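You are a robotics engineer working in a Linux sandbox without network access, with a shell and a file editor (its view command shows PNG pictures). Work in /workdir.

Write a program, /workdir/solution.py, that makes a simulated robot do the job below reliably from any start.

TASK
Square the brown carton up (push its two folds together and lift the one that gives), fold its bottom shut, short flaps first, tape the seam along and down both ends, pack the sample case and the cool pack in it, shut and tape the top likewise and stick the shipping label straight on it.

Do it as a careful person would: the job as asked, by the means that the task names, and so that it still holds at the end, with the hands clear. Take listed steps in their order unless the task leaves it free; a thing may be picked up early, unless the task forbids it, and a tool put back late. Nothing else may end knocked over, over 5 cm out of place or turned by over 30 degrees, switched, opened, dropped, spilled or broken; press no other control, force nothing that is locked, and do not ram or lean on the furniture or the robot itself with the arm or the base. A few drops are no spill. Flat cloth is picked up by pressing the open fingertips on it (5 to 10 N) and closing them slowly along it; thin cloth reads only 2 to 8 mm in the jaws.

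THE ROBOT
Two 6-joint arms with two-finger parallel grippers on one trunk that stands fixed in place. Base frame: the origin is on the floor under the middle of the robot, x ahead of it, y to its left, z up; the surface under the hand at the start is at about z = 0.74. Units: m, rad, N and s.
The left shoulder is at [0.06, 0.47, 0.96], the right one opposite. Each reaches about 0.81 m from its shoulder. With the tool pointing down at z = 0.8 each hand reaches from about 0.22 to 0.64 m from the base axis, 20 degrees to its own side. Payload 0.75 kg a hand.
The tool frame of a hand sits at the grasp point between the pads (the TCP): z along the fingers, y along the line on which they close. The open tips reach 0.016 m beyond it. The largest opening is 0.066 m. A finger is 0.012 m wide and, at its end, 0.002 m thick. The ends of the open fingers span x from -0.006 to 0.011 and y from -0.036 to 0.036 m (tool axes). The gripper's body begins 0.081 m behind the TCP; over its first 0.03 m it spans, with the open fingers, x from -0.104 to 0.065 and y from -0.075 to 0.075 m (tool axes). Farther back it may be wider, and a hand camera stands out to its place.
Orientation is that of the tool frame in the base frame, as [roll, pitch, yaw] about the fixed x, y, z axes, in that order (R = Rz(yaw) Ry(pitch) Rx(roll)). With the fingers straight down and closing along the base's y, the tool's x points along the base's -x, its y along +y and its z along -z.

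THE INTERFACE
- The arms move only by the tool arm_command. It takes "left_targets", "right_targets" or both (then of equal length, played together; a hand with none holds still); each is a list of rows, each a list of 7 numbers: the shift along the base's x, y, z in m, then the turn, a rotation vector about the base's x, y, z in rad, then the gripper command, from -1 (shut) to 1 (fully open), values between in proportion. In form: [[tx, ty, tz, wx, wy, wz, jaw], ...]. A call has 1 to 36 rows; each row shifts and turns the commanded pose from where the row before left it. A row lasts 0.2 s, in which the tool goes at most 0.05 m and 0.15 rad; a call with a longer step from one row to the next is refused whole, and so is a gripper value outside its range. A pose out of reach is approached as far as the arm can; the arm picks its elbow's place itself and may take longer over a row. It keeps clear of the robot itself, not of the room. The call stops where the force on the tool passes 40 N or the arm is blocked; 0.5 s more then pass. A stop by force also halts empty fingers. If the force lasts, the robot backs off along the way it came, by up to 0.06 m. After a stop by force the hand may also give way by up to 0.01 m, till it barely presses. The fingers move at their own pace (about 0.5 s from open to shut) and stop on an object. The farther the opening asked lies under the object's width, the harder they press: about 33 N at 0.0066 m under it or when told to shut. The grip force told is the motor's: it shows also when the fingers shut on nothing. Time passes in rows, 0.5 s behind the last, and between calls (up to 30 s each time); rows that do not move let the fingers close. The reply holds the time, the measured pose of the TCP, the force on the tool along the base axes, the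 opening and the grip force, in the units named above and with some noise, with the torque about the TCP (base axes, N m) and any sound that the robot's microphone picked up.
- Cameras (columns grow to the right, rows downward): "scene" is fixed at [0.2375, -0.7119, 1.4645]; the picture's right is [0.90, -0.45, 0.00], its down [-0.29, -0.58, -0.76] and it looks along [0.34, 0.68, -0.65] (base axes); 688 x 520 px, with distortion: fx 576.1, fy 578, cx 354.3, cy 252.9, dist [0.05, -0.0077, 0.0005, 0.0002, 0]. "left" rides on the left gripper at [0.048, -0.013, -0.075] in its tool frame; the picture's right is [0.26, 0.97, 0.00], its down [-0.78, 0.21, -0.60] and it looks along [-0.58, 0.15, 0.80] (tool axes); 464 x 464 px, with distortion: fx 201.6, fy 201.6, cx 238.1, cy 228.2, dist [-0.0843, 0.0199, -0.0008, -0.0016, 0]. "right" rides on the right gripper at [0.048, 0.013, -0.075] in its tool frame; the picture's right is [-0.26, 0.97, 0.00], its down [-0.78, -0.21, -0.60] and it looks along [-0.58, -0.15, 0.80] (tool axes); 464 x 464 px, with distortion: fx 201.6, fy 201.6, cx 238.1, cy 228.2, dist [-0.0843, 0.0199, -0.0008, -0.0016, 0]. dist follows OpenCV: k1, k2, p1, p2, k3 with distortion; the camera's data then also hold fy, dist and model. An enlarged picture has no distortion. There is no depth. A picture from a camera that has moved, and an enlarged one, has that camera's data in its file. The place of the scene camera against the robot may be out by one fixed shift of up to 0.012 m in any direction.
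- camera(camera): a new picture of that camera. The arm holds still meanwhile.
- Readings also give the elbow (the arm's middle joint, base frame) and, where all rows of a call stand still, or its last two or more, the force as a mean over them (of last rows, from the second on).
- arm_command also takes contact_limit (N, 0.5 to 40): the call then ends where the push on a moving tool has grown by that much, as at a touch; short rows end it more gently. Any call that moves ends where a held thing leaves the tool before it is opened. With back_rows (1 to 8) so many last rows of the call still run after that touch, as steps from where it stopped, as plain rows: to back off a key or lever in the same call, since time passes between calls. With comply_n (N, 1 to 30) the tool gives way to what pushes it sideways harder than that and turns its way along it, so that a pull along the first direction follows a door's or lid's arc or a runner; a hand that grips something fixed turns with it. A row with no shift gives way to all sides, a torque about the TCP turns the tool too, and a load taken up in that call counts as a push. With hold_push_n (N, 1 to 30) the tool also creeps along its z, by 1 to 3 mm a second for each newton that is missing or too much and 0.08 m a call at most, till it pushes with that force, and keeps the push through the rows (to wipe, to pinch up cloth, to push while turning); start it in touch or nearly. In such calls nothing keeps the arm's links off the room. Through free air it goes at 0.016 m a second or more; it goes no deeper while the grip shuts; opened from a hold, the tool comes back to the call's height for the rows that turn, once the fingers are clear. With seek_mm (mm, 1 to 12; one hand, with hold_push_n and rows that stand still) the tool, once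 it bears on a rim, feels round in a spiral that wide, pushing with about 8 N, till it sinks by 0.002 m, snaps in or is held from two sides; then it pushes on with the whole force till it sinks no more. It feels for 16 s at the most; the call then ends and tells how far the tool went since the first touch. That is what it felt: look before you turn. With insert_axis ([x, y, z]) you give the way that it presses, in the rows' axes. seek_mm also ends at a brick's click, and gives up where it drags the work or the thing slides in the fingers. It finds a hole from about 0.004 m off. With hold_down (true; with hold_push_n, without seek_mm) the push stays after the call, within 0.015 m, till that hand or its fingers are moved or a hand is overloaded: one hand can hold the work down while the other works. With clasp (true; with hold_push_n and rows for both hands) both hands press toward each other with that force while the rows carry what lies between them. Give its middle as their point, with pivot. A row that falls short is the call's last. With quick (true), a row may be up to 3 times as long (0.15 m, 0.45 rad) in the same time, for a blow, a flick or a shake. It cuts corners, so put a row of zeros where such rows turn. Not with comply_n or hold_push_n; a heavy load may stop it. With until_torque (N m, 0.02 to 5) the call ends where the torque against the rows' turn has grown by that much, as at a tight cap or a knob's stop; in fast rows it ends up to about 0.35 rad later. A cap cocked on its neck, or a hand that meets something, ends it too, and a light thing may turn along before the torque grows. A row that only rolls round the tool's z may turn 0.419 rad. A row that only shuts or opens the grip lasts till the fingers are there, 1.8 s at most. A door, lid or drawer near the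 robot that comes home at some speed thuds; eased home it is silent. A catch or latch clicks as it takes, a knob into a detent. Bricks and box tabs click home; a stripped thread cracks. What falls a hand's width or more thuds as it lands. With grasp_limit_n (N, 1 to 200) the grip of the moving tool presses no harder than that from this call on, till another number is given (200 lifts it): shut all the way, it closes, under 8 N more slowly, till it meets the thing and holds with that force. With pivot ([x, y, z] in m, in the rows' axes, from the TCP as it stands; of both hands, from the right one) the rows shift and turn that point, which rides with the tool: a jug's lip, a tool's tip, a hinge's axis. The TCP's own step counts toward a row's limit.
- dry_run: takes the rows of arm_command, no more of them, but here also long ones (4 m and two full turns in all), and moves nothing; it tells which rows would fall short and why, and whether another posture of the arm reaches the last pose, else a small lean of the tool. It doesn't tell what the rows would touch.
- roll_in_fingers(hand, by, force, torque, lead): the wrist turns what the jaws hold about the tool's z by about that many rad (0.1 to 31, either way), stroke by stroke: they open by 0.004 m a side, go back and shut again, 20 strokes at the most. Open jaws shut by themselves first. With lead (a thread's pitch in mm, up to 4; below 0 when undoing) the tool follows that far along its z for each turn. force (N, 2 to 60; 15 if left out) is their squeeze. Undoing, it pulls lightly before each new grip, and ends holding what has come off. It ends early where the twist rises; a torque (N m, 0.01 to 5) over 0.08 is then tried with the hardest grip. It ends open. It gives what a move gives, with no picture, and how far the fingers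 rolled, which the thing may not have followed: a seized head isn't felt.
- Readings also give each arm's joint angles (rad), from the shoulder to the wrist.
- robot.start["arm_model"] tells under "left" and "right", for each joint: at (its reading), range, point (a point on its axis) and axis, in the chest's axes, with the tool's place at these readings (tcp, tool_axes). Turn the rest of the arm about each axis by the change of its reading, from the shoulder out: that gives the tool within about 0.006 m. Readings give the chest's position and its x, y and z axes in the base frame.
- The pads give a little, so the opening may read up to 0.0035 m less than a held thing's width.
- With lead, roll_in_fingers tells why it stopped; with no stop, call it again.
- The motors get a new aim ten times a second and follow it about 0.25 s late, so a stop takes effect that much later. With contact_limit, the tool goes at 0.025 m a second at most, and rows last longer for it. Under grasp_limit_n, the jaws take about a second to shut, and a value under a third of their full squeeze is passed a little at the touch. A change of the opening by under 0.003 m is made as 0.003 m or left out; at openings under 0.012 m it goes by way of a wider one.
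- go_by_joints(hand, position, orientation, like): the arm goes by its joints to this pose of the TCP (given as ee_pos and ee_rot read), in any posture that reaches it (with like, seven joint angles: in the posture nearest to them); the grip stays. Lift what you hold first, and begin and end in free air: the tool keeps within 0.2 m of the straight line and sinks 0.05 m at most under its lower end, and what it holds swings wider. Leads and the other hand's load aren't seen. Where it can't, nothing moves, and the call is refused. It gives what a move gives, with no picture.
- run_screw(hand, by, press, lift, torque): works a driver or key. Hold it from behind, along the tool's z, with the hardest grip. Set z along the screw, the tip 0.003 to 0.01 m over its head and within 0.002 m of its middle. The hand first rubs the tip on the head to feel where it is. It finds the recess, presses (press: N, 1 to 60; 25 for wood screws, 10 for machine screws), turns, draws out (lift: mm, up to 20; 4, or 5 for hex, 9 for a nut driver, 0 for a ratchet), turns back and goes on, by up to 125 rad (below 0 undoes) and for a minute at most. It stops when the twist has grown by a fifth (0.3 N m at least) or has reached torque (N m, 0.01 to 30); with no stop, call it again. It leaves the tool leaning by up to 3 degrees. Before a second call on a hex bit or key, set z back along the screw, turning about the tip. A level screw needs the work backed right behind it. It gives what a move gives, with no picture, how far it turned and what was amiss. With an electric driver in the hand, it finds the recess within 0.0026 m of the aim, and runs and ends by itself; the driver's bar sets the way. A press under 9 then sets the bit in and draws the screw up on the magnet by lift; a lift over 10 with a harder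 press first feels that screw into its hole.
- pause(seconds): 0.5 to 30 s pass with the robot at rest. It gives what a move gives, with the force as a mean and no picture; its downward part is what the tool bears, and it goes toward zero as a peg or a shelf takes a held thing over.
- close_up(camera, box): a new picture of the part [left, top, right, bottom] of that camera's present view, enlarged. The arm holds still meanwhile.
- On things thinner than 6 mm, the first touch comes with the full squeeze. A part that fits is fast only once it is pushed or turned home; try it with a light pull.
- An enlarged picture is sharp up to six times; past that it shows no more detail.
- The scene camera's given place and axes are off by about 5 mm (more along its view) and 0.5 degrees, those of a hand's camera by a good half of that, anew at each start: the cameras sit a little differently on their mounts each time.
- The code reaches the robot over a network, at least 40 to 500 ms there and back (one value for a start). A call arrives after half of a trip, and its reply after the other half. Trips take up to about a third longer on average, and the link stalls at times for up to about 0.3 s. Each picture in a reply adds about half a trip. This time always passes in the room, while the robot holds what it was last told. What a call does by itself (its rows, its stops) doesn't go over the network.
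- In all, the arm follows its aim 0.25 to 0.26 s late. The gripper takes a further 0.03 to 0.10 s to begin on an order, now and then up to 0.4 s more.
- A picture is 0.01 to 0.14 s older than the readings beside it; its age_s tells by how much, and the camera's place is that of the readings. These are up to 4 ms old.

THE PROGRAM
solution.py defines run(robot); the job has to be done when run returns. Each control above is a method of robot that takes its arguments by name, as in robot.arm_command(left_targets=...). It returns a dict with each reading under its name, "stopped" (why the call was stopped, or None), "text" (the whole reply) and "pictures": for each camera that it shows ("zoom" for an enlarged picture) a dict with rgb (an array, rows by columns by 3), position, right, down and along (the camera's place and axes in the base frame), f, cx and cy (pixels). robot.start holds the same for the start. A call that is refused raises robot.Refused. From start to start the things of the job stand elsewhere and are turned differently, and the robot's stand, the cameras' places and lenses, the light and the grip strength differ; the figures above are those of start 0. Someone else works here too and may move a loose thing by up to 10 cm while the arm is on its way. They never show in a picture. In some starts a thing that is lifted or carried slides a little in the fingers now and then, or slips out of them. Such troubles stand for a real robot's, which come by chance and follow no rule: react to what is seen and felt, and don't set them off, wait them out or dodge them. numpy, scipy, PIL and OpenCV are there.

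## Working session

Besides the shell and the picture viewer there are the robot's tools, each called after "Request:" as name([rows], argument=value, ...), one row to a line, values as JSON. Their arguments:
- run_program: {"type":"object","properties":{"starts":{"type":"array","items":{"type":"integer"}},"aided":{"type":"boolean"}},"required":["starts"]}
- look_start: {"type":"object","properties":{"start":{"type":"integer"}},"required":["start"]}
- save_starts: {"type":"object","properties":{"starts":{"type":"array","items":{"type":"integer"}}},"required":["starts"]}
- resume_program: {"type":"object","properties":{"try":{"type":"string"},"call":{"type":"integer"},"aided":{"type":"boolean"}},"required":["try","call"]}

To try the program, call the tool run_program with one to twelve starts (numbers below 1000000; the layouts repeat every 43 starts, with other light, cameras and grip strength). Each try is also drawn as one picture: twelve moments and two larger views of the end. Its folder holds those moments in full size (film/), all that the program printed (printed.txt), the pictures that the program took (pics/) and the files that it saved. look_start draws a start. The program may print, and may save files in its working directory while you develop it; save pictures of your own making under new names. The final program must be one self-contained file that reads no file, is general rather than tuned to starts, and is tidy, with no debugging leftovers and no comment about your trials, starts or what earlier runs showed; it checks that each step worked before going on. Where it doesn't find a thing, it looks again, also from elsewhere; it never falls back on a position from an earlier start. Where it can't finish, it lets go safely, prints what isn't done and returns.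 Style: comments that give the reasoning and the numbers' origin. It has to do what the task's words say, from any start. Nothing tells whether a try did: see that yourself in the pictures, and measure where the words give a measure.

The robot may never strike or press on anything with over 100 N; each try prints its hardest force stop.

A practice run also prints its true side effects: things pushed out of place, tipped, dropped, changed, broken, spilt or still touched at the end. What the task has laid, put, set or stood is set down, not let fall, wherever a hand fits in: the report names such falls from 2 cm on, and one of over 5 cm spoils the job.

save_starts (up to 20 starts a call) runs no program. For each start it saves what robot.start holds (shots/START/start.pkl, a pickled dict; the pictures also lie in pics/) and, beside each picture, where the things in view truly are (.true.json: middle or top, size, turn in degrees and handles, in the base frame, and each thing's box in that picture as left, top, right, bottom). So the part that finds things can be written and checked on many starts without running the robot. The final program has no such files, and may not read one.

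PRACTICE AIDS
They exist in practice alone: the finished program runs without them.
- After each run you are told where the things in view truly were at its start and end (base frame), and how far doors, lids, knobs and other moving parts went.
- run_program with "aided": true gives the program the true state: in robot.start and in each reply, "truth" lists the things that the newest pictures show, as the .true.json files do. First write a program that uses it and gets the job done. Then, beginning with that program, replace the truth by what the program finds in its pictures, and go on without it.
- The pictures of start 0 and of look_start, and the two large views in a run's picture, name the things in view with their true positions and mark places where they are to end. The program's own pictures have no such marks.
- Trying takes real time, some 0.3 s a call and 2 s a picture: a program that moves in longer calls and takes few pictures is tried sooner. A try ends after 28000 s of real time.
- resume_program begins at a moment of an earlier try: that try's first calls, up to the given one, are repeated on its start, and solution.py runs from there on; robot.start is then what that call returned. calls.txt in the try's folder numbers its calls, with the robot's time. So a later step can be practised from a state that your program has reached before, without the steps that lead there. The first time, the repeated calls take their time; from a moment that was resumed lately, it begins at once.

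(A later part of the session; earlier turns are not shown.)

```bash
cd /workdir; cat src/30_vision.py src/35_things.py
```

```text
# ---------------------------------------------------------------- seeing
# A thing is a list of convex solids, each (colour, corners), built from a few numbers. It is measured by
# moving those numbers until the solids' outline lies on the edges of that colour in all pictures at once.

# For each colour, the mix of R, G and B in which its edges stand out. With the table taken as white, the
# differences are blind to shadows on the table.
CONTRAST = dict(card=(1, 0, -1), orange=(1, 0, -1), blue=(-1, 0, 1), red=(1, -2, 1), roll=(1, 0, -1),
                white=(1, 1, 1), black=(-1, -1, -1))
# How far (m, rad) the cameras may be from where they are told to be. A hand: as in Arm.fault; the wrist joints
# are off by degrees. The scene camera: a shift and a turn. On top of that, from one picture to the next: SLIP.
FAULT = dict(hand=np.r_[rad([1.3, 0.5, 0.5, 2.5, 2.5, 3]), [0.007] * 3, [0.0015] * 3, [rad(0.4)] * 3],
             scene=np.repeat([0.01, rad(0.6)], 3))
SLIP = dict(hand=np.repeat([0.001, rad(0.25)], 3), scene=np.repeat([0.0005, rad(0.03)], 3))
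SAMPLE_STEP = 5         # px between the samples along an outline
EDGE_NOISE = 1.0        # px; more than a single edge's, as neighbouring samples err together


def given_pose(picture):
    return Pose(picture['position'], np.column_stack([picture[k] for k in ('right', 'down', 'along')]))


class Eye:
    """A camera: what carries it, its place on that, and the colour that the table has in its pictures."""

    def __init__(self, name, part, arm=None, told=nudged(np.zeros(6))):
        self.name, self.part, self.arm, self.kind = name, part, arm, 'hand' if arm else 'scene'
        self.told = self.mount = told
        self.white = None


class Optics:
    """The three cameras, and all that is known of their faults: one vector with its covariance."""

    def __init__(self, arms, told):
        self.eye = {h: Eye(h, slice(15 * i, 15 * i + 15), arms[h], told[h]) for i, h in enumerate(HANDS)}
        self.eye['scene'] = Eye('scene', slice(30, 36))
        self.fault = np.zeros(36)
        self.unknown = np.diag(np.concatenate([FAULT[e.kind] for e in self.eye.values()]) ** 2)
        # The faults are such that a hand pointing down over the table is within some millimetres of its reading.
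        rows = []
        for h, arm in arms.items():
            q = arm.solve(Pose(V(0.4, 0.15 * arm.side, 0.85), frame(-Z, x=-X)))
            rows.append(np.zeros((3, 36)))
            rows[-1][:, self.eye[h].part] = V(*[arm.tool(q, d).p - arm.tool(q).p for d in 1e-5 * np.eye(15)]).T / 1e-5
        J = np.vstack(rows) / 0.004
        self.covariance = self.unknown = np.linalg.inv(np.linalg.inv(self.unknown) + J.T @ J)

    def forget(self):
        self.covariance = self.unknown
        self.adopt(np.zeros(36))

    def learn(self, fit):
        """Keep what a fit has shown. A little is forgotten each time, as the faults also depend on the posture."""
        self.covariance = fit.covariance + 0.002 * self.unknown
        self.adopt(fit.fault)

    def adopt(self, fault):
        self.fault = fault
        for eye in self.eye.values():
            if eye.arm:
                arm = eye.arm
                arm.fault = self.fault[eye.part]
                arm.goal = arm.tool(arm.q).but(jaw=arm.goal.jaw, push=arm.goal.push)


class View:
    """One picture, without distortion and sorted into colours."""

    def __init__(self, optics, name, picture):
        self.optics, self.eye = optics, optics.eye[name]
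        self.raw = given_pose(picture) @ self.eye.told.inv()
        self.q = self.eye.arm.unchain(self.raw, self.eye.arm.q) if self.eye.arm else None
        self.f, self.c = V(picture['f'], picture.get('fy', picture['f'])), V(picture['cx'], picture['cy'])
        rgb = np.asarray(picture['rgb'], np.uint8)
        if 'dist' in picture:
            K = V((self.f[0], 0, self.c[0]), (0, self.f[1], self.c[1]), (0, 0, 1))
            rgb = cv2.undistort(rgb, K, V(*picture['dist']))
        self.size = V(*rgb.shape[1::-1])
        self.place()
        if self.eye.white is None:
            self.eye.white = self.table_colour(rgb)
        self.rgb = ((rgb + 1.0) / self.eye.white).astype(np.float32)
        self.masks = self.sort_colours()

    def carried(self, fault):
        return self.eye.arm.tool(self.q, fault) if self.eye.arm else self.raw @ nudged(fault)

    def place(self, fault=None, slip=np.zeros(6)):
        self.carrier = self.carried((self.optics.fault if fault is None else fault)[self.eye.part]) @ nudged(slip)
        self.camera = self.carrier @ self.eye.mount

    def sway(self):
        """How each fault shifts and turns what carries the camera, in its own axes."""
        fault, sway = self.optics.fault[self.eye.part], np.zeros((6, 36))
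        back = self.carried(fault).inv()
        moved = [back @ self.carried(fault + d) for d in 1e-4 * np.eye(len(fault))]
        sway[:, self.eye.part] = V(*[np.r_[m.p, rotvec(m.R)] for m in moved]).T / 1e-4
        return sway

    def project(self, points):
        d = (points - self.camera.p) @ self.camera.R
        return self.c + self.f * d[..., :2] / np.maximum(d[..., 2:], 0.02), d[..., 2]

    def sees(self, uv, depth, border=3):
        return (depth > 0.03) & (uv > border).all(-1) & (uv < self.size - 1 - border).all(-1)

    def on_level(self, uv, z):
        d = np.concatenate([(uv - self.c) / self.f, np.ones(uv.shape[:-1] + (1,))], -1) @ self.camera.R.T
        return self.camera.p + d * (z - self.camera.p[2]) / np.minimum(d[..., 2:], -0.05)

    def table_colour(self, rgb):
        """The commonest pale colour where the table must be."""
        x, y = np.meshgrid(np.arange(0.27, 0.75, 0.008), np.arange(-0.5, 0.6, 0.008))
        uv, depth = self.project(np.column_stack([x.ravel(), y.ravel(), np.full(x.size, TABLE)]))
        u, v = uv[self.sees(uv, depth)].astype(int).T
        p = cv2.blur(rgb, (5, 5))[v, u] + 1.0
        tint = np.log(p[:, ::2] / p[:, 1:2])
        pale = (p[:, 1] > 80) & (np.abs(tint - (-0.11, -0.03)) < 0.23).all(1)
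        if pale.sum() < 100:
            raise Trouble('the %s camera does not see the table' % self.eye.name)
        p, tint = p[pale], tint[pale]
        near = np.linalg.norm(tint[::10, None] - tint, axis=2) < 0.03
        return np.median(p[near[(near @ p[:, 1]).argmax()]], 0)

    def sort_colours(self):
        """Tints are log(R/G) and log(B/G): card (0.33, -0.43), tape (0.5, -0.9), sample case (0.75, -1.0),
        gun (1.1, -0.2), cool pack (-0.2, 0.15), label (0.12, -0.1); the robot is dark and nearly grey."""
        R, G, B = cv2.split(cv2.GaussianBlur(self.rgb, (0, 0), 0.8) + 0.01)
        r, b, top = np.log(R / G), np.log(B / G), np.maximum(np.maximum(R, G), B)
        warm = (r - b > 0.52) & (R - B > 0.07)
        red = (r > 0.25) & (r + b > 0.28) & (R > 0.1)
        orange = warm & ~red & (r > 0.59 - np.maximum(0, b + 0.75) * 0.35)
        card = warm & ~red & ~orange & (r > 0.2)
        masks = dict(card=card, orange=orange, red=red, roll=red | warm & (r - b > 0.98),
                     blue=(b - r > 0.17) & (b > 0.03) & (top > 0.2), white=(top > 0.85) & (r > 0.05) & ~warm,
                     black=(top < 0.36) & ~warm, dim=(top < 0.5) & ~warm)
        for colour, mask in masks.items():
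            square = np.ones((7, 7) if colour == 'dim' else (3, 3), np.uint8)       # blurred edges look dim too
            mask = cv2.morphologyEx(cv2.morphologyEx(mask.astype(np.uint8), cv2.MORPH_OPEN, square), cv2.MORPH_CLOSE, square)
            if colour in ('orange', 'blue', 'white'):       # these have print on them
                cv2.drawContours(mask, cv2.findContours(mask, cv2.RETR_EXTERNAL, cv2.CHAIN_APPROX_SIMPLE)[0], -1, 1, -1)
            masks[colour] = mask
        return masks

    def blank(self, solids):
        """Take these solids for part of the robot, whatever colour they reflect."""
        cover = cv2.dilate(sum(self.draw(solids).values()), np.ones((13, 13), np.uint8))
        self.masks = {colour: mask | cover if colour == 'dim' else mask & ~cover for colour, mask in self.masks.items()}

    def hidden(self, colour):
        """Where the robot may be in the way. White and black things are told by brightness alone."""
        return self.masks['dim'] * (colour not in ('white', 'black')) & ~self.masks[colour]

    def draw(self, solids, scale=1.0):
        """For each colour, the part of the picture that the solids cover."""
        covers = {}
        for colour, corners in solids:
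            cover = covers.setdefault(colour, np.zeros((self.size[::-1] * scale).astype(int), np.uint8))
            uv, depth = self.project(corners)
            if depth.max() > 0.03:
                cv2.fillConvexPoly(cover, cv2.convexHull((uv * scale * 8).astype(np.int32)), 1, shift=3)
        return covers

    def outline(self, solids):
        """Samples of the outline: their colours, the weights of the corners that they lie between, their places
        in the picture and the way out."""
        corners = np.vstack([c for _, c in solids])
        at, _ = self.project(corners)
        first, hulls, samples = 0, [], []
        for colour, own in solids:
            i = first + cv2.convexHull(at[first:first + len(own)].astype(np.float32), returnPoints=False)[:, 0]
            j = np.roll(i, -1)
            lengths = np.linalg.norm(at[j] - at[i], axis=1)
            normals = (at[j] - at[i])[:, ::-1] * (1, -1) / (lengths[:, None] + 1e-9)
            hulls.append((colour, normals, (normals * at[i]).sum(1)))
            for a, b, normal, count in zip(i, j, normals, np.minimum(80, lengths / SAMPLE_STEP + 0.5).astype(int)):
                samples += [(len(hulls) - 1, a, b, (k + 0.5) / count, *normal) for k in range(count)]
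            first += len(own)
        samples = V(*samples).reshape(-1, 6)
        (owner, a, b), share, out = samples[:, :3].astype(int).T, samples[:, 3], samples[:, 4:]
        colours = np.array([colour for colour, _ in solids])[owner]
        weights = np.eye(first)[a] * (1 - share[:, None]) + np.eye(first)[b] * share[:, None]
        uv, depth = self.project(weights @ corners)
        keep = self.sees(uv, depth, 5)
        for colour, normals, limits in hulls:
            for beyond in (0.1, 3):
                keep &= (colours != colour) | ((uv + beyond * out) @ normals.T > limits).any(1)
        return colours[keep], weights[keep], uv[keep], out[keep]

    def edges(self, colour, uv, out, reach):
        """How far outward of each sample the colour ends (nan: nowhere near), and which samples can be judged."""
        t = np.arange(-reach - 3, reach + 4)
        line = uv[:, None] + t[:, None] * out[:, None]
        inside, hidden = sample(self.masks[colour], line) > 0, sample(self.hidden(colour), line, 1) > 0
        ends = inside[:, 2:-4] & inside[:, 3:-3] & ~inside[:, 4:-2] & ~inside[:, 6:] & ~hidden[:, 5:-1] & ~hidden[:, 6:]
        cost = np.where(ends, np.abs(t[3:-3] + 0.5), np.inf)
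        rough = t[3:-3][cost.argmin(1)] + 0.5
        # To a fraction of a pixel: the middle of the contrast's fall.
        s = np.arange(-3.5, 4)
        line = uv[:, None] + (rough[:, None] + s)[..., None] * out[:, None]
        fall = np.maximum(0, -np.diff(sample(self.rgb, line, smooth=True) @ V(*CONTRAST[colour]), axis=1)) ** 2 + 1e-12
        offset = np.where(ends.any(1), rough + fall @ (s[1:] - 0.5) / fall.sum(1), np.nan)
        return offset, ~hidden[:, reach:reach + 7].any(1)


def sample(image, uv, beyond=0, smooth=False):
    flat = uv.reshape(-1, 1, 2).astype(np.float32)
    if not len(flat):
        return np.zeros(uv.shape[:-1] + image.shape[2:])
    parts = [cv2.remap(image, flat[k:k + 30000], None, cv2.INTER_LINEAR if smooth else cv2.INTER_NEAREST, borderValue=beyond)
             for k in range(0, len(flat), 30000)]
    return np.concatenate(parts).reshape(uv.shape[:-1] + image.shape[2:])


class Fit:
    """The numbers of a shape that suit the pictures best, how sure each is, and how much of the outline was met.
    The cameras' faults and slips are solved for as well, unless the shape is fixed to the hand that looks."""

    def __init__(self, shape, guess, spread, views, reaches=(20, 12, 8, 5, 3, 3), in_hand=False):
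        optics, n = views[0].optics, len(guess)
        start = np.r_[guess, optics.fault, np.zeros(6 * len(views))]
        prior = np.linalg.inv(block_diag(np.diag(V(*spread) ** 2), optics.covariance,
                                         *[np.diag(SLIP[view.eye.kind] ** 2) for view in views]))
        sways = [np.hstack([view.sway(), np.eye(6 * len(views))[6 * i:6 * i + 6]]) * (not in_hand) for i, view in enumerate(views)]
        state = start
        for reach in reaches:
            for view, slip in zip(views, state[n + 36:].reshape(-1, 6)):
                view.place(state[n:n + 36], slip)
            J, offsets, judged = self.measure(shape, state[:n], views, sways, reach)
            J, e, step = J[np.isfinite(offsets)], offsets[np.isfinite(offsets)], 0 * state
            # Edges that belong to something else lose their weight round by round.
            for scale in (reach, reach / 2, reach / 4):
                w = 1 / (1 + ((e - J @ step) / scale) ** 2) / max(EDGE_NOISE, reach / 2) ** 2
                normal = prior + J.T @ (w[:, None] * J)
                step = np.linalg.solve(normal, J.T @ (w * e) - prior @ (state - start))
            state = state + step
        covariance = np.linalg.inv(normal)
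        self.x, self.spread = state[:n], np.sqrt(np.diag(covariance)[:n])
        self.fault, self.covariance = state[n:n + 36], covariance[n:n + 36, n:n + 36]
        self.met = int((np.abs(np.nan_to_num(offsets, nan=9))[judged] < 2.5).sum())
        self.share = self.met / max(1, judged.sum())

    @staticmethod
    def measure(shape, x, views, sways, reach):
        """The edges' offsets from the outline, and how the outline moves with each unknown."""
        solids = shape(x)
        corners = np.vstack([c for _, c in solids])
        moves = [(np.vstack([c for _, c in shape(x + d)]) - corners) / 1e-4 for d in 1e-4 * np.eye(len(x))]
        Js, offsets, judged = [np.zeros((0, len(x) + sways[0].shape[1]))], [np.zeros(0)], [np.zeros(0, bool)]
        for view, sway in zip(views, sways):
            colours, weights, uv, out = view.outline(solids)
            camera, carrier, points = view.camera, view.carrier, weights @ corners
            depth = (points - camera.p) @ camera.R[:, 2]
            slope = np.column_stack([out * view.f, -(out * (uv - view.c)).sum(1)]) / depth[:, None] @ camera.R.T
            J = np.column_stack([(slope * (weights @ move)).sum(1) for move in moves]
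                                + [-np.hstack([slope @ carrier.R, np.cross(points - carrier.p, slope) @ carrier.R]) @ sway])
            for colour in sorted(set(colours)):
                mine = colours == colour
                offset, plain = view.edges(colour, uv[mine], out[mine], reach)
                Js.append(J[mine])
                offsets.append(offset)
                judged.append(plain)
        return np.vstack(Js), np.concatenate(offsets), np.concatenate(judged)


def search(shape, guess, views, yaws):
    """A rough place from nothing: the shape is tried on every patch of its colour, at each of the yaws, and the
    best tries are shifted and turned until they cover the most of that colour and the least of anything else."""
    solids, gains, tries = shape(V(*guess)), [], []
    colour = solids[0][0]
    for view in views:
        view.place()
        size = tuple((view.size / 4).astype(int))
        gains.append({c: cv2.resize(2.0 * view.masks[c] + view.hidden(c) - 1, size, interpolation=cv2.INTER_AREA)
                      for c in {c for c, _ in solids}})
        _, _, stats, centres = cv2.connectedComponentsWithStats(view.masks[colour])
        for k in 1 + np.argsort(-stats[1:, 4])[:3]:
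            for yaw in yaws:
                x = V(0, 0, yaw, *guess[3:])
                middle = np.vstack([p for c, p in shape(x) if c == colour]).mean(0)
                x[:2] = (view.on_level(centres[k], middle[2]) - middle)[:2]
                if stats[k, 4] > 60 and 0.1 < x[0] < 0.9 and abs(x[1]) < 0.8:
                    tries.append(x)

    def gain(x):
        solids = shape(x)
        return sum(g[c][cover > 0].sum() for view, g in zip(views, gains) for c, cover in view.draw(solids, 0.25).items())

    def climb(x):
        best = gain(x)
        for step in (0.04, 0.02, 0.01, 0.005):
            moves = [s * d for d in np.eye(len(x))[:3] * V(step, step, 6 * step)[:, None] for s in (1, -1)]
            for _ in range(8):
                value, k = max((gain(x + d), k) for k, d in enumerate(moves))
                if value <= best:
                    break
                best, x = value, x + moves[k]
        return best, x

    return [x for _, x in sorted(map(climb, sorted(tries, key=gain)[-3:]), key=lambda t: -t[0])]


# ---------------------------------------------------------------- the things
# Sizes in m, measured in pictures of them.

BOARD = 0.0036
LENGTH, WIDTH, HEIGHT = 0.21, 0.145, 0.101      # the carton's inside
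FLAP, SLIT = 0.073, 0.0035
NEAR, FAR, LEFT, RIGHT = range(4)               # its walls and flaps, with x along the seam and z out of the upper end
OUTWARD = (-X, X, Y, -Y)
REACH = (V(LENGTH, LENGTH, WIDTH, WIDTH) + BOARD) / 2       # from its middle to the middle of each wall
SQUARE = np.pi / 2
CUBE = V(*[(x, y, z) for x in (-1, 1) for y in (-1, 1) for z in (-1, 1)])


def block(middle, half, axes=np.eye(3)):
    return middle + (CUBE * half) @ axes


def drum(u, v, radius, low, high):
    a = np.arange(24) * np.pi / 12
    return np.vstack([np.column_stack([u + radius * np.cos(a), v + radius * np.sin(a), np.full(24, w)]) for w in (low, high)])


def fingers(tool, width):
    """The last 25 mm of both fingers."""
    sections = ((TIP, (-0.0012, 0.0088), 0.002), (TIP - 0.025, (-0.006, 0.0147), 0.0094))
    return [('black', tool @ V(*[(x, s * (width / 2 + y), z) for z, xs, thick in sections for x in xs for y in (0, thick)]))
            for s in (1, -1)]


class Thing:
    """A rigid thing that lies on the table. x holds its place and yaw, and for some things more."""
    level = TABLE           # the height of its frame
    turns = rad(np.arange(-180, 180, 20))       # the turns from its last yaw that a search tries
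    loose = V(0.02, 0.02, 0.15)         # how far x may have changed since it was last seen
    solids, boxes = [], []              # in its own axes: what it looks like, and what the hands must keep out of
    least_share = 0.6

    def __init__(self, name):
        self.name, self.x, self.seen = name, np.zeros(len(self.loose)), False

    def frame(self, x):
        return placed(x[0], x[1], self.level, x[2])

    @property
    def pose(self):
        return self.frame(self.x)

    def put(self, pose):
        self.x = np.r_[pose.p[:2], pose.yaw, self.x[3:]]

    def shape(self, x):
        return self.shape_at(self.frame(x))

    def shape_at(self, pose):
        return [(colour, pose @ corners) for colour, corners in self.solids]

    def bounds(self):
        return [(self.pose @ Pose(V(*middle), np.eye(3)), V(*half)) for middle, half in self.boxes]


class Item(Thing):
    """A box with rounded edges; x also holds the height of what it lies on."""
    turns = rad(np.arange(-80, 90, 20))
    loose = V(0.02, 0.02, 0.15, 0.002)

    def __init__(self, name, colour, size, radius):
        super().__init__(name)
        self.half = V(*size) / 2
        self.x[3] = TABLE + 0.004
        bulges = ((1, 0, 0), (0, 1, 0), (0, 0, 1), (1, 1, 0), (1, 0, 1), (0, 1, 1))
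        self.solids = [(colour, np.vstack([CUBE * (self.half - 0.0006 - radius + radius * unit(d)) for d in bulges]))]
        self.boxes = [(ZERO, self.half)]

    def frame(self, x):
        return placed(x[0], x[1], x[3] + self.half[2], x[2])


class Gun(Thing):
    """Axes: x from the handle to the roller, y to the blade's side, z along the roller."""
    level = TABLE + 0.029
    roller = V(0.1415, -0.0505, 0)
    solids = [('red', block(V(-0.0885, -0.017, 0), (0.0635, 0.0095, 0.015))),
              ('red', drum(0.037, 0.009, 0.036, 0.0235, 0.0245)), ('roll', drum(0.037, 0.009, 0.053, -0.024, 0.0245))]
    boxes = [((-0.089, -0.017, -0.006), (0.065, 0.012, 0.023)), ((0.027, 0.009, 0), (0.063, 0.054, 0.029)),
             ((0.115, -0.04, 0), (0.04, 0.024, 0.029))]


class Label(Thing):
    """On its feeder. x runs from the end that overhangs to the blue heading."""
    level = TABLE + 0.0746
    solids = [('blue', block(V(0.0485, 0, 0), (0.0095, 0.0385, 1e-4))), ('white', block(V(-0.009, 0, 0), (0.048, 0.0385, 1e-4)))]
    boxes = [((0.026, 0, -0.0375), (0.06, 0.06, 0.0375)), (ZERO, (0.057, 0.038, 0.001))]
    least_share = 0.5


class Carton(Thing):
    """x also holds the angle between a long and a short wall, and how far the upper and the lower flaps are folded in.
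    It lies as a 'tube' on a long wall, stands on the 'legs' of its open flaps, lies on an 'end' or stands 'upright';
    that is the same as turned 'over', but for which end counts as the upper one."""
    turns = rad(np.arange(-75, 76, 15))
    loose = np.r_[0.02, 0.02, 0.15, rad(0.3), np.full(8, rad(0.2))]
    least_share = 0.7

    def __init__(self, name):
        super().__init__(name)
        self.stance, self.x[2:4] = 'tube', (-SQUARE, rad(2))

    def expect(self, stance=None, corner=None, upper=None, lower=None):
        """Angles are given in degrees, as what is expected and by how much that may be off."""
        self.stance, self.x, self.loose = stance or self.stance, self.x.copy(), self.loose.copy()
        for part, angles in ((slice(3, 4), corner), (slice(4, 8), upper), (slice(8, 12), lower)):
            if angles is not None:
                self.x[part], self.loose[part] = rad(angles[0]), rad(angles[1])

    def frame(self, x, stance=None):
        spot, stance = placed(x[0], x[1], TABLE, x[2]), stance or self.stance
        if stance == 'tube':       # here x and y are the middle of the lower wall, and the bottom end faces the robot
            return spot @ Pose(V(WIDTH / 2 * np.cos(x[3]), 0, BOARD + WIDTH / 2 * np.sin(x[3])), rx(SQUARE))
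        if stance == 'end':
            return spot @ Pose((LENGTH / 2 + BOARD) * Z, ry(-SQUARE))
        if stance == 'over':
            return spot @ Pose((HEIGHT + BOARD) / 2 * Z, ry(np.pi))
        return spot.but(shift=(HEIGHT / 2 + (FLAP if stance == 'legs' else BOARD / 2)) * Z)

    @property
    def spot(self):
        return placed(self.x[0], self.x[1], TABLE, self.x[2])

    @property
    def rim(self):
        """The middle between the hinges of the upper long flaps."""
        return self.pose.but(shift=HEIGHT / 2 * Z)

    @property
    def upper(self):
        return deg(self.x[4:8])

    def panels(self, x):
        across = V(np.cos(x[3]), np.sin(x[3]), 0)
        walls = [(s * LENGTH / 2 * X, across, WIDTH, s * np.cross(across, Z), HEIGHT / 2 - BOARD) for s in (-1, 1)]
        walls += [(s * WIDTH / 2 * across, X, LENGTH, s * Y, HEIGHT / 2) for s in (1, -1)]
        for (middle, along, length, out, half), *angles in zip(walls, x[4:8], x[8:12]):
            middle = middle + out * BOARD / 2
            yield middle, V(length / 2, BOARD / 2, half), V(along, out, Z)
            for end, a in zip((Z, -Z), angles):
                way, face = end * np.cos(a) - out * np.sin(a), out * np.cos(a) + end * np.sin(a)
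                yield middle + end * half + way * FLAP / 2, V(length / 2 - SLIT, BOARD / 2, FLAP / 2), V(along, face, way)

    def shape(self, x):
        K = self.frame(x)
        return [('card', K @ block(*panel)) for panel in self.panels(x)]

    def bounds(self):
        corners = np.vstack([block(*panel) for panel in self.panels(self.x)])
        low, high = corners.min(0), corners.max(0)
        return [(self.pose @ Pose((low + high) / 2, np.eye(3)), (high - low) / 2)]
```

```bash
cd /workdir; cat src/40_cell.py src/50_carton.py
```

```text
# ---------------------------------------------------------------- finding things and getting to them

CAMERAS = ('scene',) + HANDS
CAMERA = V(0.048, 0, -0.075)
# Outermost points of the gripper's body in tool axes: finger rail, the block opposite the camera, camera, wrist.
BODY = V(*[(x, s * y, z) for s in (-1, 1) for x, y, z in (
    (0.02, 0.075, -0.081), (-0.02, 0.075, -0.081), (0, 0.075, -0.111), (-0.104, 0.025, -0.081), (-0.06, 0.025, -0.081),
    (-0.104, 0.025, -0.13), (0.065, 0.025, -0.065), (0.065, 0.025, -0.11), (0.03, 0.035, -0.15), (-0.03, 0.035, -0.15))])
FOREARM_RADIUS = 0.04
# Boxes (pose, half size) that are always there: the table and the trunk.
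ROOM = [(placed(0.72, 0, 0.24, 0), V(0.5, 1, 0.5)), (placed(-0.03, 0, 0.41, 0), V(0.2, 0.35, 0.4))]
# Ways of looking at something, unlike each other: tilt, azimuth from the arm's own direction, roll (degrees).
GAZES = [(35, -45, 180), (20, 0, 90), (40, 45, 180), (30, 0, -90), (45, 0, 180), (40, -40, 120), (40, 40, -120),
         (10, 0, 180), (55, 0, 180), (50, -30, 0), (50, 30, 0)]
SWEEP = [V(x, y, TABLE) for y in (-0.1, 0.2, -0.45) for x in (0.55, 0.35)]
ROOMY = 0.25            # a margin this wide, in rad of a joint or in tenths of a metre, is as good as any


def gaze(target, distance, R):
    """The tool pose whose camera looks along R's z at the target, in the part of the picture beyond the fingers."""
    tool = R @ ry(rad(16))
    return Pose(target - distance * R[:, 2] - tool @ CAMERA, tool, OPEN)


HOME = {h: gaze(V(0.38, y, TABLE), 0.4, lean(25, azimuth, -1)) for h, y, azimuth in (('left', 0.09, -50), ('right', -0.27, 50))}


def leaflet(foot):
    """The room that the leaflet may take up, leaning back from a line along the table."""
    return Pose(V(foot, -0.25, TABLE), ry(rad(26))) @ placed(0.1, 0, 0.15, 0), V(0.1, 0.35, 0.15)


def other(h):
    return HANDS[1 - HANDS.index(h)]


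def apart(a, b):
    """How far the rim of a thing as large as the carton has moved between two poses."""
    return norm(a.p - b.p) + 0.1 * norm(rotvec(a.R @ b.R.T))


class Cell(Rig):
    """The robot with its cameras, and what it knows of the things on the table."""

    def __init__(self, robot):
        super().__init__(robot)
        self.optics = Optics(self.arm, {h: self.raw(h).inv() @ given_pose(robot.start['pictures'][h]) for h in HANDS})
        self.carton, self.gun, self.label = Carton('carton'), Gun('tape gun'), Label('shipping label')
        self.pack = Item('cool pack', 'blue', (0.14, 0.052, 0.034), 0.006)
        self.case = Item('sample case', 'orange', (0.13, 0.052, 0.054), 0.0025)
        self.things = [self.carton, self.pack, self.case, self.gun, self.label]
        self.fixtures = ROOM + [leaflet(0.6)]
        self.gazes = 0

    # ---- keeping clear

    def cloud(self, h, q, jaw, tips=True):
        """Points on the arm and on what it holds, with the room that each needs around it."""
        arm = self.arm[h]
        half, (_, joints, _) = (jaw + 1) * 0.0165, arm.chain(q)
        points = [BODY, [(x, s * (half + y), z) for s in (-1, 1) for x, y, z in (
            (-0.015, 0.028, -0.06), (0.035, 0.028, -0.06), (-0.012, 0.018, -0.03), (0.02, 0.018, -0.03), (0.004, 0, TIP))[:4 + tips]]]
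        if arm.held and tips:
            thing, grasp = arm.held
            points += [grasp.inv() @ block(V(*middle), V(*size)) for middle, size in thing.boxes]
        points = arm.tool(q) @ np.vstack(points)
        forearm = joints[3] + np.linspace(0, 0.8, 5)[:, None] * (joints[2] - joints[3])
        return np.vstack([points, forearm]), np.r_[np.zeros(len(points)), np.full(5, FOREARM_RADIUS)]

    def gaps(self, clouds, skip=()):
        """For each cloud, its distance from the room and from the things that are not skipped."""
        skip = list(skip) + [arm.held[0] for arm in self.arm.values() if arm.held]
        boxes = self.fixtures + [box for thing in self.things if thing.seen and thing not in skip for box in thing.bounds()]
        points, radii = map(np.array, zip(*clouds))
        beyond = np.array([np.abs((points - pose.p) @ pose.R) - half for pose, half in boxes])
        return (np.linalg.norm(np.maximum(beyond, 0), axis=-1) + np.minimum(beyond.max(-1), 0) - radii).min(axis=(0, 2))

    def rate(self, h, way, skip=()):
        """The least margin along a way, and the joint angles to begin it in. Only the fingertips, what they hold
        and the skipped things may touch anything."""
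        arm, way = self.arm[h], dense(way)
        first = arm.solve(way[0])
        qs, margin = max((arm.follow(way, q) for q in (first, flipped(first))),
                         key=lambda t: min(t[1], ROOMY) - 0.02 * (t[0][0, 4] * arm.q[4] < 0))
        jaws = [arm.goal.jaw if pose.jaw is None else pose.jaw for pose in way]
        gap = self.gaps([self.cloud(h, q, jaw, tips=False) for q, jaw in zip(qs, jaws)], skip).min()
        return min(margin, 10 * gap, ROOMY), qs[0]

    def travel(self, h, pose, q=None):
        """Go to a pose in free air by the first of some routes that keeps clear of everything."""
        arm, partner = self.arm[h], self.arm[other(h)]
        q = self.rate(h, [pose])[1] if q is None else q
        jaw = arm.goal.jaw if pose.jaw is None else pose.jaw
        neighbour, radii = self.cloud(partner.name, partner.q, partner.goal.jaw)
        home, best = arm.solve(HOME[h]), (-np.inf, None)

        def rising(q, steps):
            return [q] + [np.clip(arm.solve(arm.tool(q).but(shift=0.05 * k * Z), q), Q_LOW + 0.1, Q_HIGH - 0.1) for k in range(1, steps + 1)]

        for via, (up, down) in product(([], [home], [flipped(home)]), sorted(product((0, 1, 2, 4), (0, 1, 3)), key=sum)):
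            stops = rising(arm.q, up) + via + rising(q, down)[::-1]
            qs = [arm.q] + [a + (b - a) * k / n for a, b in zip(stops, stops[1:])
                            for n in [int(np.abs(b - a).max() / 0.08) + 1] for k in range(1, n + 1)]
            clouds = [self.cloud(h, w, jaw) for w in qs]
            gaps = np.minimum(self.gaps(clouds), [(cdist(p, neighbour) - r[:, None] - radii).min() - 0.02 for p, r in clouds])
            # Close to its ends a route need be no clearer than they are.
            along = np.r_[0, np.cumsum([np.abs(b[0] - a[0]).max() for a, b in zip(clouds, clouds[1:])])]
            needed = np.minimum(0.025, np.minimum(gaps[0] + 0.1 * along, gaps[-1] + 0.1 * (along[-1] - along))) - 0.004
            best = max(best, ((gaps - needed).min(), qs), key=lambda t: t[0])
            if best[0] >= 0:
                break
        if best[0] < -0.025:
            raise Trouble('there is no free way for the %s hand' % h)
        if not self.swing(h, best[1][1:], jaw):
            raise Trouble('the %s hand was stopped on its way' % h)
        self.trim(h)

    def rest(self, *hands):
        for h in hands:
            if apart(self.goal(h), HOME[h]) > 0.03:
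                self.travel(h, HOME[h].but(jaw=self.goal(h).jaw if self.arm[h].held else OPEN))

    # ---- looking

    def view(self, name):
        return View(self.optics, name, self.call('camera', camera=name)['pictures'][name])

    def view_from_elsewhere(self, h, target, distance=0.3):
        """A picture of the target from the next place that the hand can get to, or None."""
        bearing = deg(np.arctan2(*(target - self.arm[h].shoulder)[1::-1]))
        for _ in GAZES:
            tilt, azimuth, roll = GAZES[self.gazes % len(GAZES)]
            pose = gaze(target, distance, lean(tilt, bearing + azimuth) @ rz(rad(roll)))
            margin, q = self.rate(h, [pose])
            self.gazes += 1
            points = self.cloud(h, q, OPEN)[0]
            partner = self.arm[other(h)]
            if margin > 0.15 and points[:, 2].min() > TABLE + 0.11 and self.gaps([self.cloud(h, q, OPEN)])[0] > 0.03 \
                    and cdist(points, self.cloud(partner.name, partner.q, OPEN)[0]).min() > 0.1:
                self.travel(h, pose, q)
                return self.view(h)
        return None

    def measure(self, thing, views, reaches=(20, 12, 8, 5, 3, 3)):
        """Fit a thing to the pictures, where it is expected or else wherever it shows. Tells if that worked."""
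        def guesses():
            yield from [thing.x] * thing.seen
            yield from search(thing.shape, thing.x, views, thing.x[2] + thing.turns)

        for guess in guesses():
            fit = Fit(thing.shape, guess, thing.loose, views, reaches)
            if fit.share >= thing.least_share and fit.met >= 30 and fit.spread[2] < rad(2.5):
                thing.x, thing.seen = fit.x, True
                self.optics.learn(fit)
                return True
        return False

    def look(self, thing, cameras=CAMERAS):
        return self.measure(thing, [self.view(name) for name in cameras])

    def find(self, thing, cameras=CAMERAS):
        """Look from where the cameras are, then from around the thing's last place, then all over the table.
        Tells if the first look was enough."""
        if self.look(thing, cameras):
            return True
        for target in [thing.pose.p] * 2 * thing.seen + SWEEP:
            views = []
            for h in HANDS:
                if not self.arm[h].held:
                    views.append(self.view_from_elsewhere(h, target))
                    self.rest(h)
            views = [view for view in views if view] + [self.view('scene')]
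            if self.measure(thing, views) or any(self.measure(thing, [view]) for view in views[:-1]):
                return False
        raise Trouble('the %s is not to be found' % thing.name)

    def survey(self):
        """Find everything. The flat carton, seen by each hand in several postures, shows the cameras' faults."""
        for _ in range(3):
            self.rest(*HANDS)
            views = [self.view(name) for name in CAMERAS]
            rough = (30, 30, 20, 12, 8, 5, 3, 3)
            if not any(self.measure(self.carton, [view], rough) for view in views):
                self.find(self.carton)
            for h in HANDS:
                own = list(filter(None, [self.view_from_elsewhere(h, self.carton.pose.p) for _ in range(3)]))
                self.rest(h)
                views += own
                # The fingers in the picture show where the camera sits on the hand.
                eye = self.optics.eye[h]
                eye.mount = eye.told
                shifts = [Fit(lambda x: fingers(view.carrier.but(shift=view.carrier.R @ x), self.width(h)), ZERO, [0.003] * 3,
                              [view], (12, 8, 5, 3, 3), in_hand=True).x for view in views if view.eye is eye]
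                eye.mount = eye.told.but(shift=-np.median(shifts, 0))
            self.optics.forget()
            if self.measure(self.carton, views, rough):
                break
        else:
            raise Trouble('the pictures of the carton do not agree')
        for thing in self.things[1:]:
            if not self.measure(thing, views):
                self.find(thing)
        self.furnish()

    def furnish(self):
        """The tray lies under the two items, and the leaflet stands behind the line of the label feeder."""
        tray = placed(*(self.pack.x[:2] + self.case.x[:2]) / 2, TABLE, self.case.x[2]), V(0.09, 0.11, 0.016)
        self.fixtures = ROOM + [leaflet(max(0.61, self.label.x[0])), tray]

    def approach(self, thing, origin, cameras=CAMERAS, **options):
        """Each hand has options, {choice: way}, the ways given in the axes origin(). It goes to the beginning of
        the best one and looks again, until the thing is found where it was expected. Tells the choices."""
        self.rest(*[h for h in HANDS if h not in options and not self.arm[h].held and not self.goal(h).push.any()])
        for _ in range(4):
            before, chosen = origin(), {}
            for h, ways in options.items():
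                rated = {choice: self.rate(h, [before @ pose for pose in way], [thing]) for choice, way in ways.items()}
                # Among those with room enough, the earlier and the nearer ones are preferred.
                costs = [0.004 * k + 0.003 * np.abs(q - self.arm[h].q).max() - min(margin, 0.18) for k, (margin, q) in enumerate(rated.values())]
                chosen[h] = list(rated)[int(np.argmin(costs))]
                margin, q = rated[chosen[h]]
                if margin < 0:
                    raise Trouble('the %s hand has no room to get at the %s' % (h, thing.name))
                self.travel(h, before @ ways[chosen[h]][0], q)
            if self.find(thing, cameras) and apart(before, origin()) < 0.02:
                return chosen
        raise Trouble('the %s does not stay where it is seen' % thing.name)


# ---------------------------------------------------------------- opening, turning and shifting the carton

# Where the carton is closed and taped, its seam pointing at the robot: farther off the gun does not reach the far
# wall, nearer by it has no room between the near wall and the trunk.
BENCH = placed(0.385, -0.135, TABLE, rad(-2))
# There, but turned so that each hand can come straight at one of its ends.
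ASKEW = placed(0.375, -0.13, TABLE, rad(-75))


def stop_at(x, z, tilt, force=0):
    """The shut left fingers as a stop at the left fold, in the axes of the flat carton."""
    return tip_at(V(x, 0, z), lean(tilt, 0, -1), SHUT, force * X)


def claw_at(x, z, push=ZERO):
    """The outer finger of the open right hand at the right fold. It leans, as the fold opens only under an edge."""
    R = lean(22, 180) @ rz(-SQUARE)
    return tip_at(V(x, 0, z) - 0.033 * R[:, 1] * np.sign(R[0, 1]), R, OPEN, push)


def lifting(hinge, corner, slide=0, squeeze=0, down=0, beyond=0):
    """The claw on the arc of the right fold: it pushes toward the left fold, and along the wall to stay hooked in."""
    wall = V(np.cos(rad(corner)), 0, np.sin(rad(corner)))
    x, _, z = hinge + slide * X + (WIDTH + beyond) * wall
    return claw_at(x, z, -squeeze * unit(LENGTH * X + WIDTH * wall) - down * wall)


def squaring_ways():
    """For each distance that the carton may slide to make room for the left hand, the ways of both hands."""
    hinge = V(0.1, 0, 0.004)
    return {slide: dict(left=[stop_at(-0.12, 0.09, 20), stop_at(-0.118, 0.002, 20), stop_at(slide - 0.115, 0.014, 50),
                              stop_at(slide - 0.13, 0.05, 48), stop_at(slide - 0.17, 0.12, 45)],
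                        right=[claw_at(0.265, 0.09), claw_at(0.265, 0.002), lifting(hinge, 40), lifting(hinge, 92, slide),
                               lifting(hinge, 134, slide)]) for slide in (0.08, 0.11, 0.04, 0)}


def turning_path(start, end, corners):
    """Poses from one stance to another, with the lowest corner just off the table in between."""
    between = [start.toward(end, f) for f in np.linspace(0, 1, 7)]
    return [start] + [pose.but(shift=(TABLE + 0.015 - (pose @ corners)[:, 2].min()) * Z) for pose in between] + [end]


class CartonWork(Cell):

    def clearance(self, spots):
        """How far the carton would be from the other things at these spots; what is lower than 15 mm does not count."""
        outline = np.vstack([corners for _, corners in self.carton.shape(self.carton.x)])
        low, high = [f(self.carton.spot.inv() @ outline, 0) for f in (np.min, np.max)]
        rim = V(*[(x, y, 0.015) for x in np.linspace(low[0], high[0], 7) for y in np.linspace(low[1], high[1], 7)])
        return self.gaps([(spot @ rim, np.zeros(len(rim))) for spot in spots], [self.carton]).min()

    def squaring_room(self, spot):
        """The margin that the hands have for squaring the carton at a spot, and the slide that gives it."""
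        return max(((min(self.rate(h, [spot @ pose for pose in way], [self.carton])[0] for h, way in ways.items()), slide)
                    for slide, ways in squaring_ways().items()), key=lambda t: min(t[0], 0.12))

    def lay_out(self):
        """Drag the flat carton to where both hands have room to work on it, unless it lies there."""
        here, best = self.carton.spot, (-np.inf, None)
        spots = [placed(x, here.p[1] + dy, TABLE, rad(yaw)) for x in (0.35, 0.375, 0.4, 0.425)
                 for dy in (0, -0.02, 0.02, -0.045, 0.045) for yaw in range(-100, -59, 10)]
        for spot in [here] + sorted(spots, key=lambda s: apart(s, placed(0.375, here.p[1], TABLE, rad(-80)))):
            if spot is here or self.clearance(dense([here, spot], 4)[1:]) > 0.005:
                best = max(best, (self.squaring_room(spot)[0] + 0.02 * (spot is here), spot), key=lambda t: t[0])
                if best[0] > 0.12:
                    break
        for _ in range(3):
            if apart(self.carton.spot, best[1]) > 0.012:
                self.drag(best[1])

    def drag(self, spot):
        """The fingertips grip card better than the table does, so it follows them; open, they turn it too."""
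        carton = self.carton
        bearing = deg(np.arctan2(*(carton.pose.p - self.arm['right'].shoulder)[1::-1]) - carton.x[2])
        presses = {(tilt, y): tip_at(V(WIDTH / 2, y, 0.012), lean(tilt, bearing, -1), OPEN) for y in (0, -0.04) for tilt in (10, 25, 35)}
        chosen = self.approach(carton, lambda: carton.spot, right={
            choice: [press.but(shift=0.09 * Z), press, carton.spot.inv() @ spot @ press] for choice, press in presses.items()})
        press = presses[chosen['right']]
        self.settle(dict(right=carton.spot @ press.but(shift=0.015 * Z)))
        self.move(dict(right=[carton.spot @ press, carton.spot @ press.but(push=-14 * Z)]), step=0.005)
        self.bear(dict(right=[carton.spot.toward(spot, f) @ press.but(push=-14 * Z) for f in (0.2, 0.6, 1, 1)]), 6)
        self.move(dict(right=[spot @ press, spot @ press.but(shift=0.09 * Z)]))
        carton.put(spot)
        self.find(carton)

    def square(self):
        """Push the two folds together and lift the right one, then fold it well over so that it springs back square."""
        carton = self.carton
        self.lay_out()
        slide = self.squaring_room(carton.spot)[1]
        self.approach(carton, lambda: carton.spot, **{h: {slide: way} for h, way in squaring_ways()[slide].items()})
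        spot = carton.spot

        def go(step, **ways):
            if not self.move({h: [spot @ pose for pose in way] for h, way in ways.items()}, step=step):
                raise Trouble('the carton jams as it is opened')

        def off(h, pose):
            return spot.inv() @ self.read(h).p - pose.p

        # The folds are only 7 mm thick, so each hand feels for the table.
        self.settle(dict(left=spot @ stop_at(-0.118, 0.02, 20), right=spot @ claw_at(0.265, 0.02)))
        self.move(dict(left=spot @ stop_at(-0.118, -0.012, 20)), contact_limit=4)
        low = off('left', stop_at(0, 0, 20))[2]
        self.move(dict(right=spot @ claw_at(0.265, -0.012)), contact_limit=4)
        floor = off('right', claw_at(0, 0))[2]
        if max(abs(low), abs(floor)) > 0.007:
            raise Trouble('the fingers did not come down on the table beside the carton')
        go(0.005, left=[stop_at(-0.118, low + 0.01, 20)], right=[claw_at(0.265, floor + 0.02)])
        self.trim(*HANDS)
        # Met above its hinge while the left one is met below, the right fold is the one that gives.
        self.settle(dict(left=spot @ stop_at(-0.118, low, 20), right=spot @ claw_at(0.26, floor + 0.009)), step=0.005)
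        go(0.005, right=[claw_at(0.228, floor + 0.009)])
        x, hinge = off('left', stop_at(0, 0, 20))[0], V(off('right', claw_at(0, 0))[0] - WIDTH, 0, floor + 0.004)
        go(0.03, left=[stop_at(x, low, 20, 6)], right=[lifting(hinge, 2, 0, 8)])
        go(0.005, left=[stop_at(x, low, 20, 13)], right=[lifting(hinge, 10, 0, 15)])
        go(0.01, left=[stop_at(x, low, 20, 11), stop_at(x, low, 20, 4)], right=[lifting(hinge, 20, 0, 13), lifting(hinge, 40, 0, 5, 2)])
        # The left hand leans out of the rising wall's way.
        go(0.01, left=[stop_at(x + slide * k / 5.5, low + 0.005 + 0.001 * k, 20 + 4 * k, 2) for k in range(1, 6)],
           right=[lifting(hinge, 40 + 8 * k, slide * k / 5.5, 2, 4) for k in range(1, 6)])
        go(0.005, left=[stop_at(x + slide, 0.014, 50, 3)], right=[lifting(hinge, 92, slide, 2, 7)])
        go(0.015, left=squaring_ways()[slide]['left'][-2:] + [stop_at(slide - 0.22, 0.24, 30)],
           right=[lifting(hinge, corner, slide, 1, 8) for corner in (98, 103)])
        go(0.01, right=[lifting(hinge, corner, slide, 1, 5) for corner in (110, 118, 126, 134)])
        self.pause(8)       # the creases set with time
        go(0.01, right=[lifting(hinge, corner, slide, beyond=beyond) for corner, beyond in (
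            (126, 0.002), (116, 0.003), (106, 0.004), (96, 0.006), (86, 0.012), (76, 0.03), (72, 0.08))])
        carton.put(spot.but(shift=spot.R @ X * (slide - 0.007)))
        carton.expect(corner=(90, 20))
        self.find(carton)
        if abs(carton.x[3] - SQUARE) > rad(20):
            raise Trouble('the carton has not opened up square')

    def turn(self, stance, spots, wall):
        """Clasp the carton between the shut fingertips of both hands and give it a quarter turn into a new stance,
        at the first of the spots that leaves the hands room. wall is the one that faces left."""
        carton = self.carton
        (box, half), = carton.bounds()
        corners = carton.pose.inv() @ box @ block(ZERO, half)
        outward = dict(left=OUTWARD[wall], right=-OUTWARD[wall])

        def path(spot):
            return turning_path(carton.pose, carton.frame(np.r_[spot.p[:2], spot.yaw, carton.x[3:]], stance), corners)

        def clasps(h, spot):
            # The fingers point at the wall's middle and, half way through the turn, downward.
            n, poses = outward[h], path(spot)
            down = frame(n, x=-poses[len(poses) // 2].R[2])[:, 0]
            for slant, swing, side in product((35, 25, 45), (0, -15, 15, -30, 30), (-1, 1)):
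                toward = rot(n * rad(swing)) @ down
                R = frame(toward * np.sin(rad(slant)) - n * np.cos(rad(slant)), x=side * toward)
                if slant < 40 or side < 0:
                    yield tip_at(n * (REACH[wall] + BOARD / 2 + 0.006 * np.sin(rad(slant))) - 0.01 * Z * (wall == LEFT), R)

        def way(h, clasp, spot):
            clear, poses = clasp.but(shift=0.03 * outward[h]), path(spot)
            return [(poses[0] @ clear).but(shift=0.06 * Z), poses[0] @ clear] + [pose @ clasp for pose in poses[::2]] + [poses[-1] @ clear]

        best = (-np.inf, None, None)
        for spot in spots:
            if self.clearance([spot]) > 0:
                rated = {h: max(((self.rate(h, way(h, c, spot), [carton])[0], c) for c in clasps(h, spot)), key=lambda t: min(t[0], 0.15))
                         for h in HANDS}
                best = max(best, (min(room for room, _ in rated.values()), spot, rated), key=lambda t: t[0])
                if best[0] > 0.1:
                    break
        _, spot, rated = best
        if not rated:
            raise Trouble('there is no room to turn the carton')
        clasp = {h: rated[h][1] for h in HANDS}
        self.approach(carton, lambda: carton.pose, **{h: {0: [carton.pose.inv() @ p for p in way(h, clasp[h], spot)]} for h in HANDS})
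        poses = path(spot)
        self.settle({h: [poses[0] @ clasp[h].but(shift=gap * outward[h]) for gap in (0.03, 0.015)] for h in HANDS})
        # 6 N hold the carton against turning between the tips; more would shear it.
        pressed = {h: clasp[h].but(push=-6 * outward[h]) for h in HANDS}
        self.move({h: poses[0] @ pressed[h] for h in HANDS}, step=0.005)
        self.move({h: [pose @ pressed[h] for pose in poses[1:]] for h in HANDS}, step=0.012, turn=0.07)
        self.move({h: [poses[-1] @ clasp[h].but(shift=gap * outward[h]) for gap in (0, 0.03)] for h in HANDS}, step=0.01)
        carton.put(spot)
        carton.expect(stance)
        self.rest(*HANDS)

    def bottom_up(self):
        carton = self.carton
        here = placed(*carton.pose.p[:2], TABLE, carton.x[2])
        self.turn('legs', [ASKEW, here] + [here.toward(placed(0.37, y, TABLE, rad(-85)), 0.7) for y in (here.p[1], -0.13)], NEAR)
        carton.expect(corner=(90, 10), upper=(0, 2), lower=(0, 1))
        self.find(carton)

    def stand_up(self, stance):
        """One of the two quarter turns, toward the robot, that bring the taped bottom down."""
        carton = self.carton
        self.turn(stance, [placed(0.39, y, TABLE, 0) for y in (-0.13, -0.11, -0.15, -0.09, -0.17, -0.07, -0.19, -0.05)], LEFT)
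        if stance == 'over':
            carton.expect('upright', upper=(0, 3), lower=(90, 0.5))
        self.find(carton)

    def shift(self, flap, spots, lift):
        """Take the carton through some spots by one of its standing flaps."""
        carton, n = self.carton, OUTWARD[flap]
        pinches = {(tilt, side): Pose(n * REACH[flap] + 0.04 * Z, rot(n * rad(tilt)) @ frame(-Z, y=side * n), jaw_for(0.035))
                   for tilt in (0, 20, -20) for side in (1, -1)}

        def path():
            return [spot.but(shift=(carton.rim.p[2] - TABLE + lift) * Z) for spot in dense([carton.spot] + spots, 2)]

        pinch = pinches[self.approach(carton, lambda: carton.rim, right={
            choice: [pinch.but(shift=0.07 * Z), pinch] + [carton.rim.inv() @ pose @ pinch for pose in path()[::2]]
            for choice, pinch in pinches.items()})['right']]
        self.settle(dict(right=carton.rim @ pinch), step=0.015)
        self.grip('right', SHUT, grasp_limit_n=20)
        self.move(dict(right=[pose @ pinch.but(jaw=SHUT) for pose in path()]), step=0.012, turn=0.08)
        carton.put(spots[-1])
        self.settle(dict(right=carton.rim @ pinch.but(jaw=SHUT)), step=0.01)
        self.grip('right', pinch.jaw)
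        self.move(dict(right=carton.rim @ pinch.but(shift=0.08 * Z)))
        self.find(carton)

    def bring(self, goal, within=0.01, degrees=3):
        """On its legs the carton is lifted by a long flap and turned where it has room; upright it is slid by a short one."""
        carton = self.carton
        for _ in range(4):
            if norm(carton.x[:2] - goal.p[:2]) < within and abs(carton.x[2] - goal.yaw) < rad(degrees):
                return
            if carton.stance == 'upright':
                self.shift(NEAR, [goal], 0)
            elif abs(carton.x[2] - goal.yaw) < rad(20):
                self.shift(RIGHT, [goal], 0.015)
            else:
                turns = [[placed(*goal.p + dy * Y, a) for a in (carton.x[2], goal.yaw)] for dy in (0, 0.03, -0.03, 0.06, -0.06)]
                self.shift(RIGHT, max(turns, key=lambda spots: self.clearance(dense(spots, 6))) + [goal], 0.02)
        raise Trouble('the carton does not stay in its place')
```

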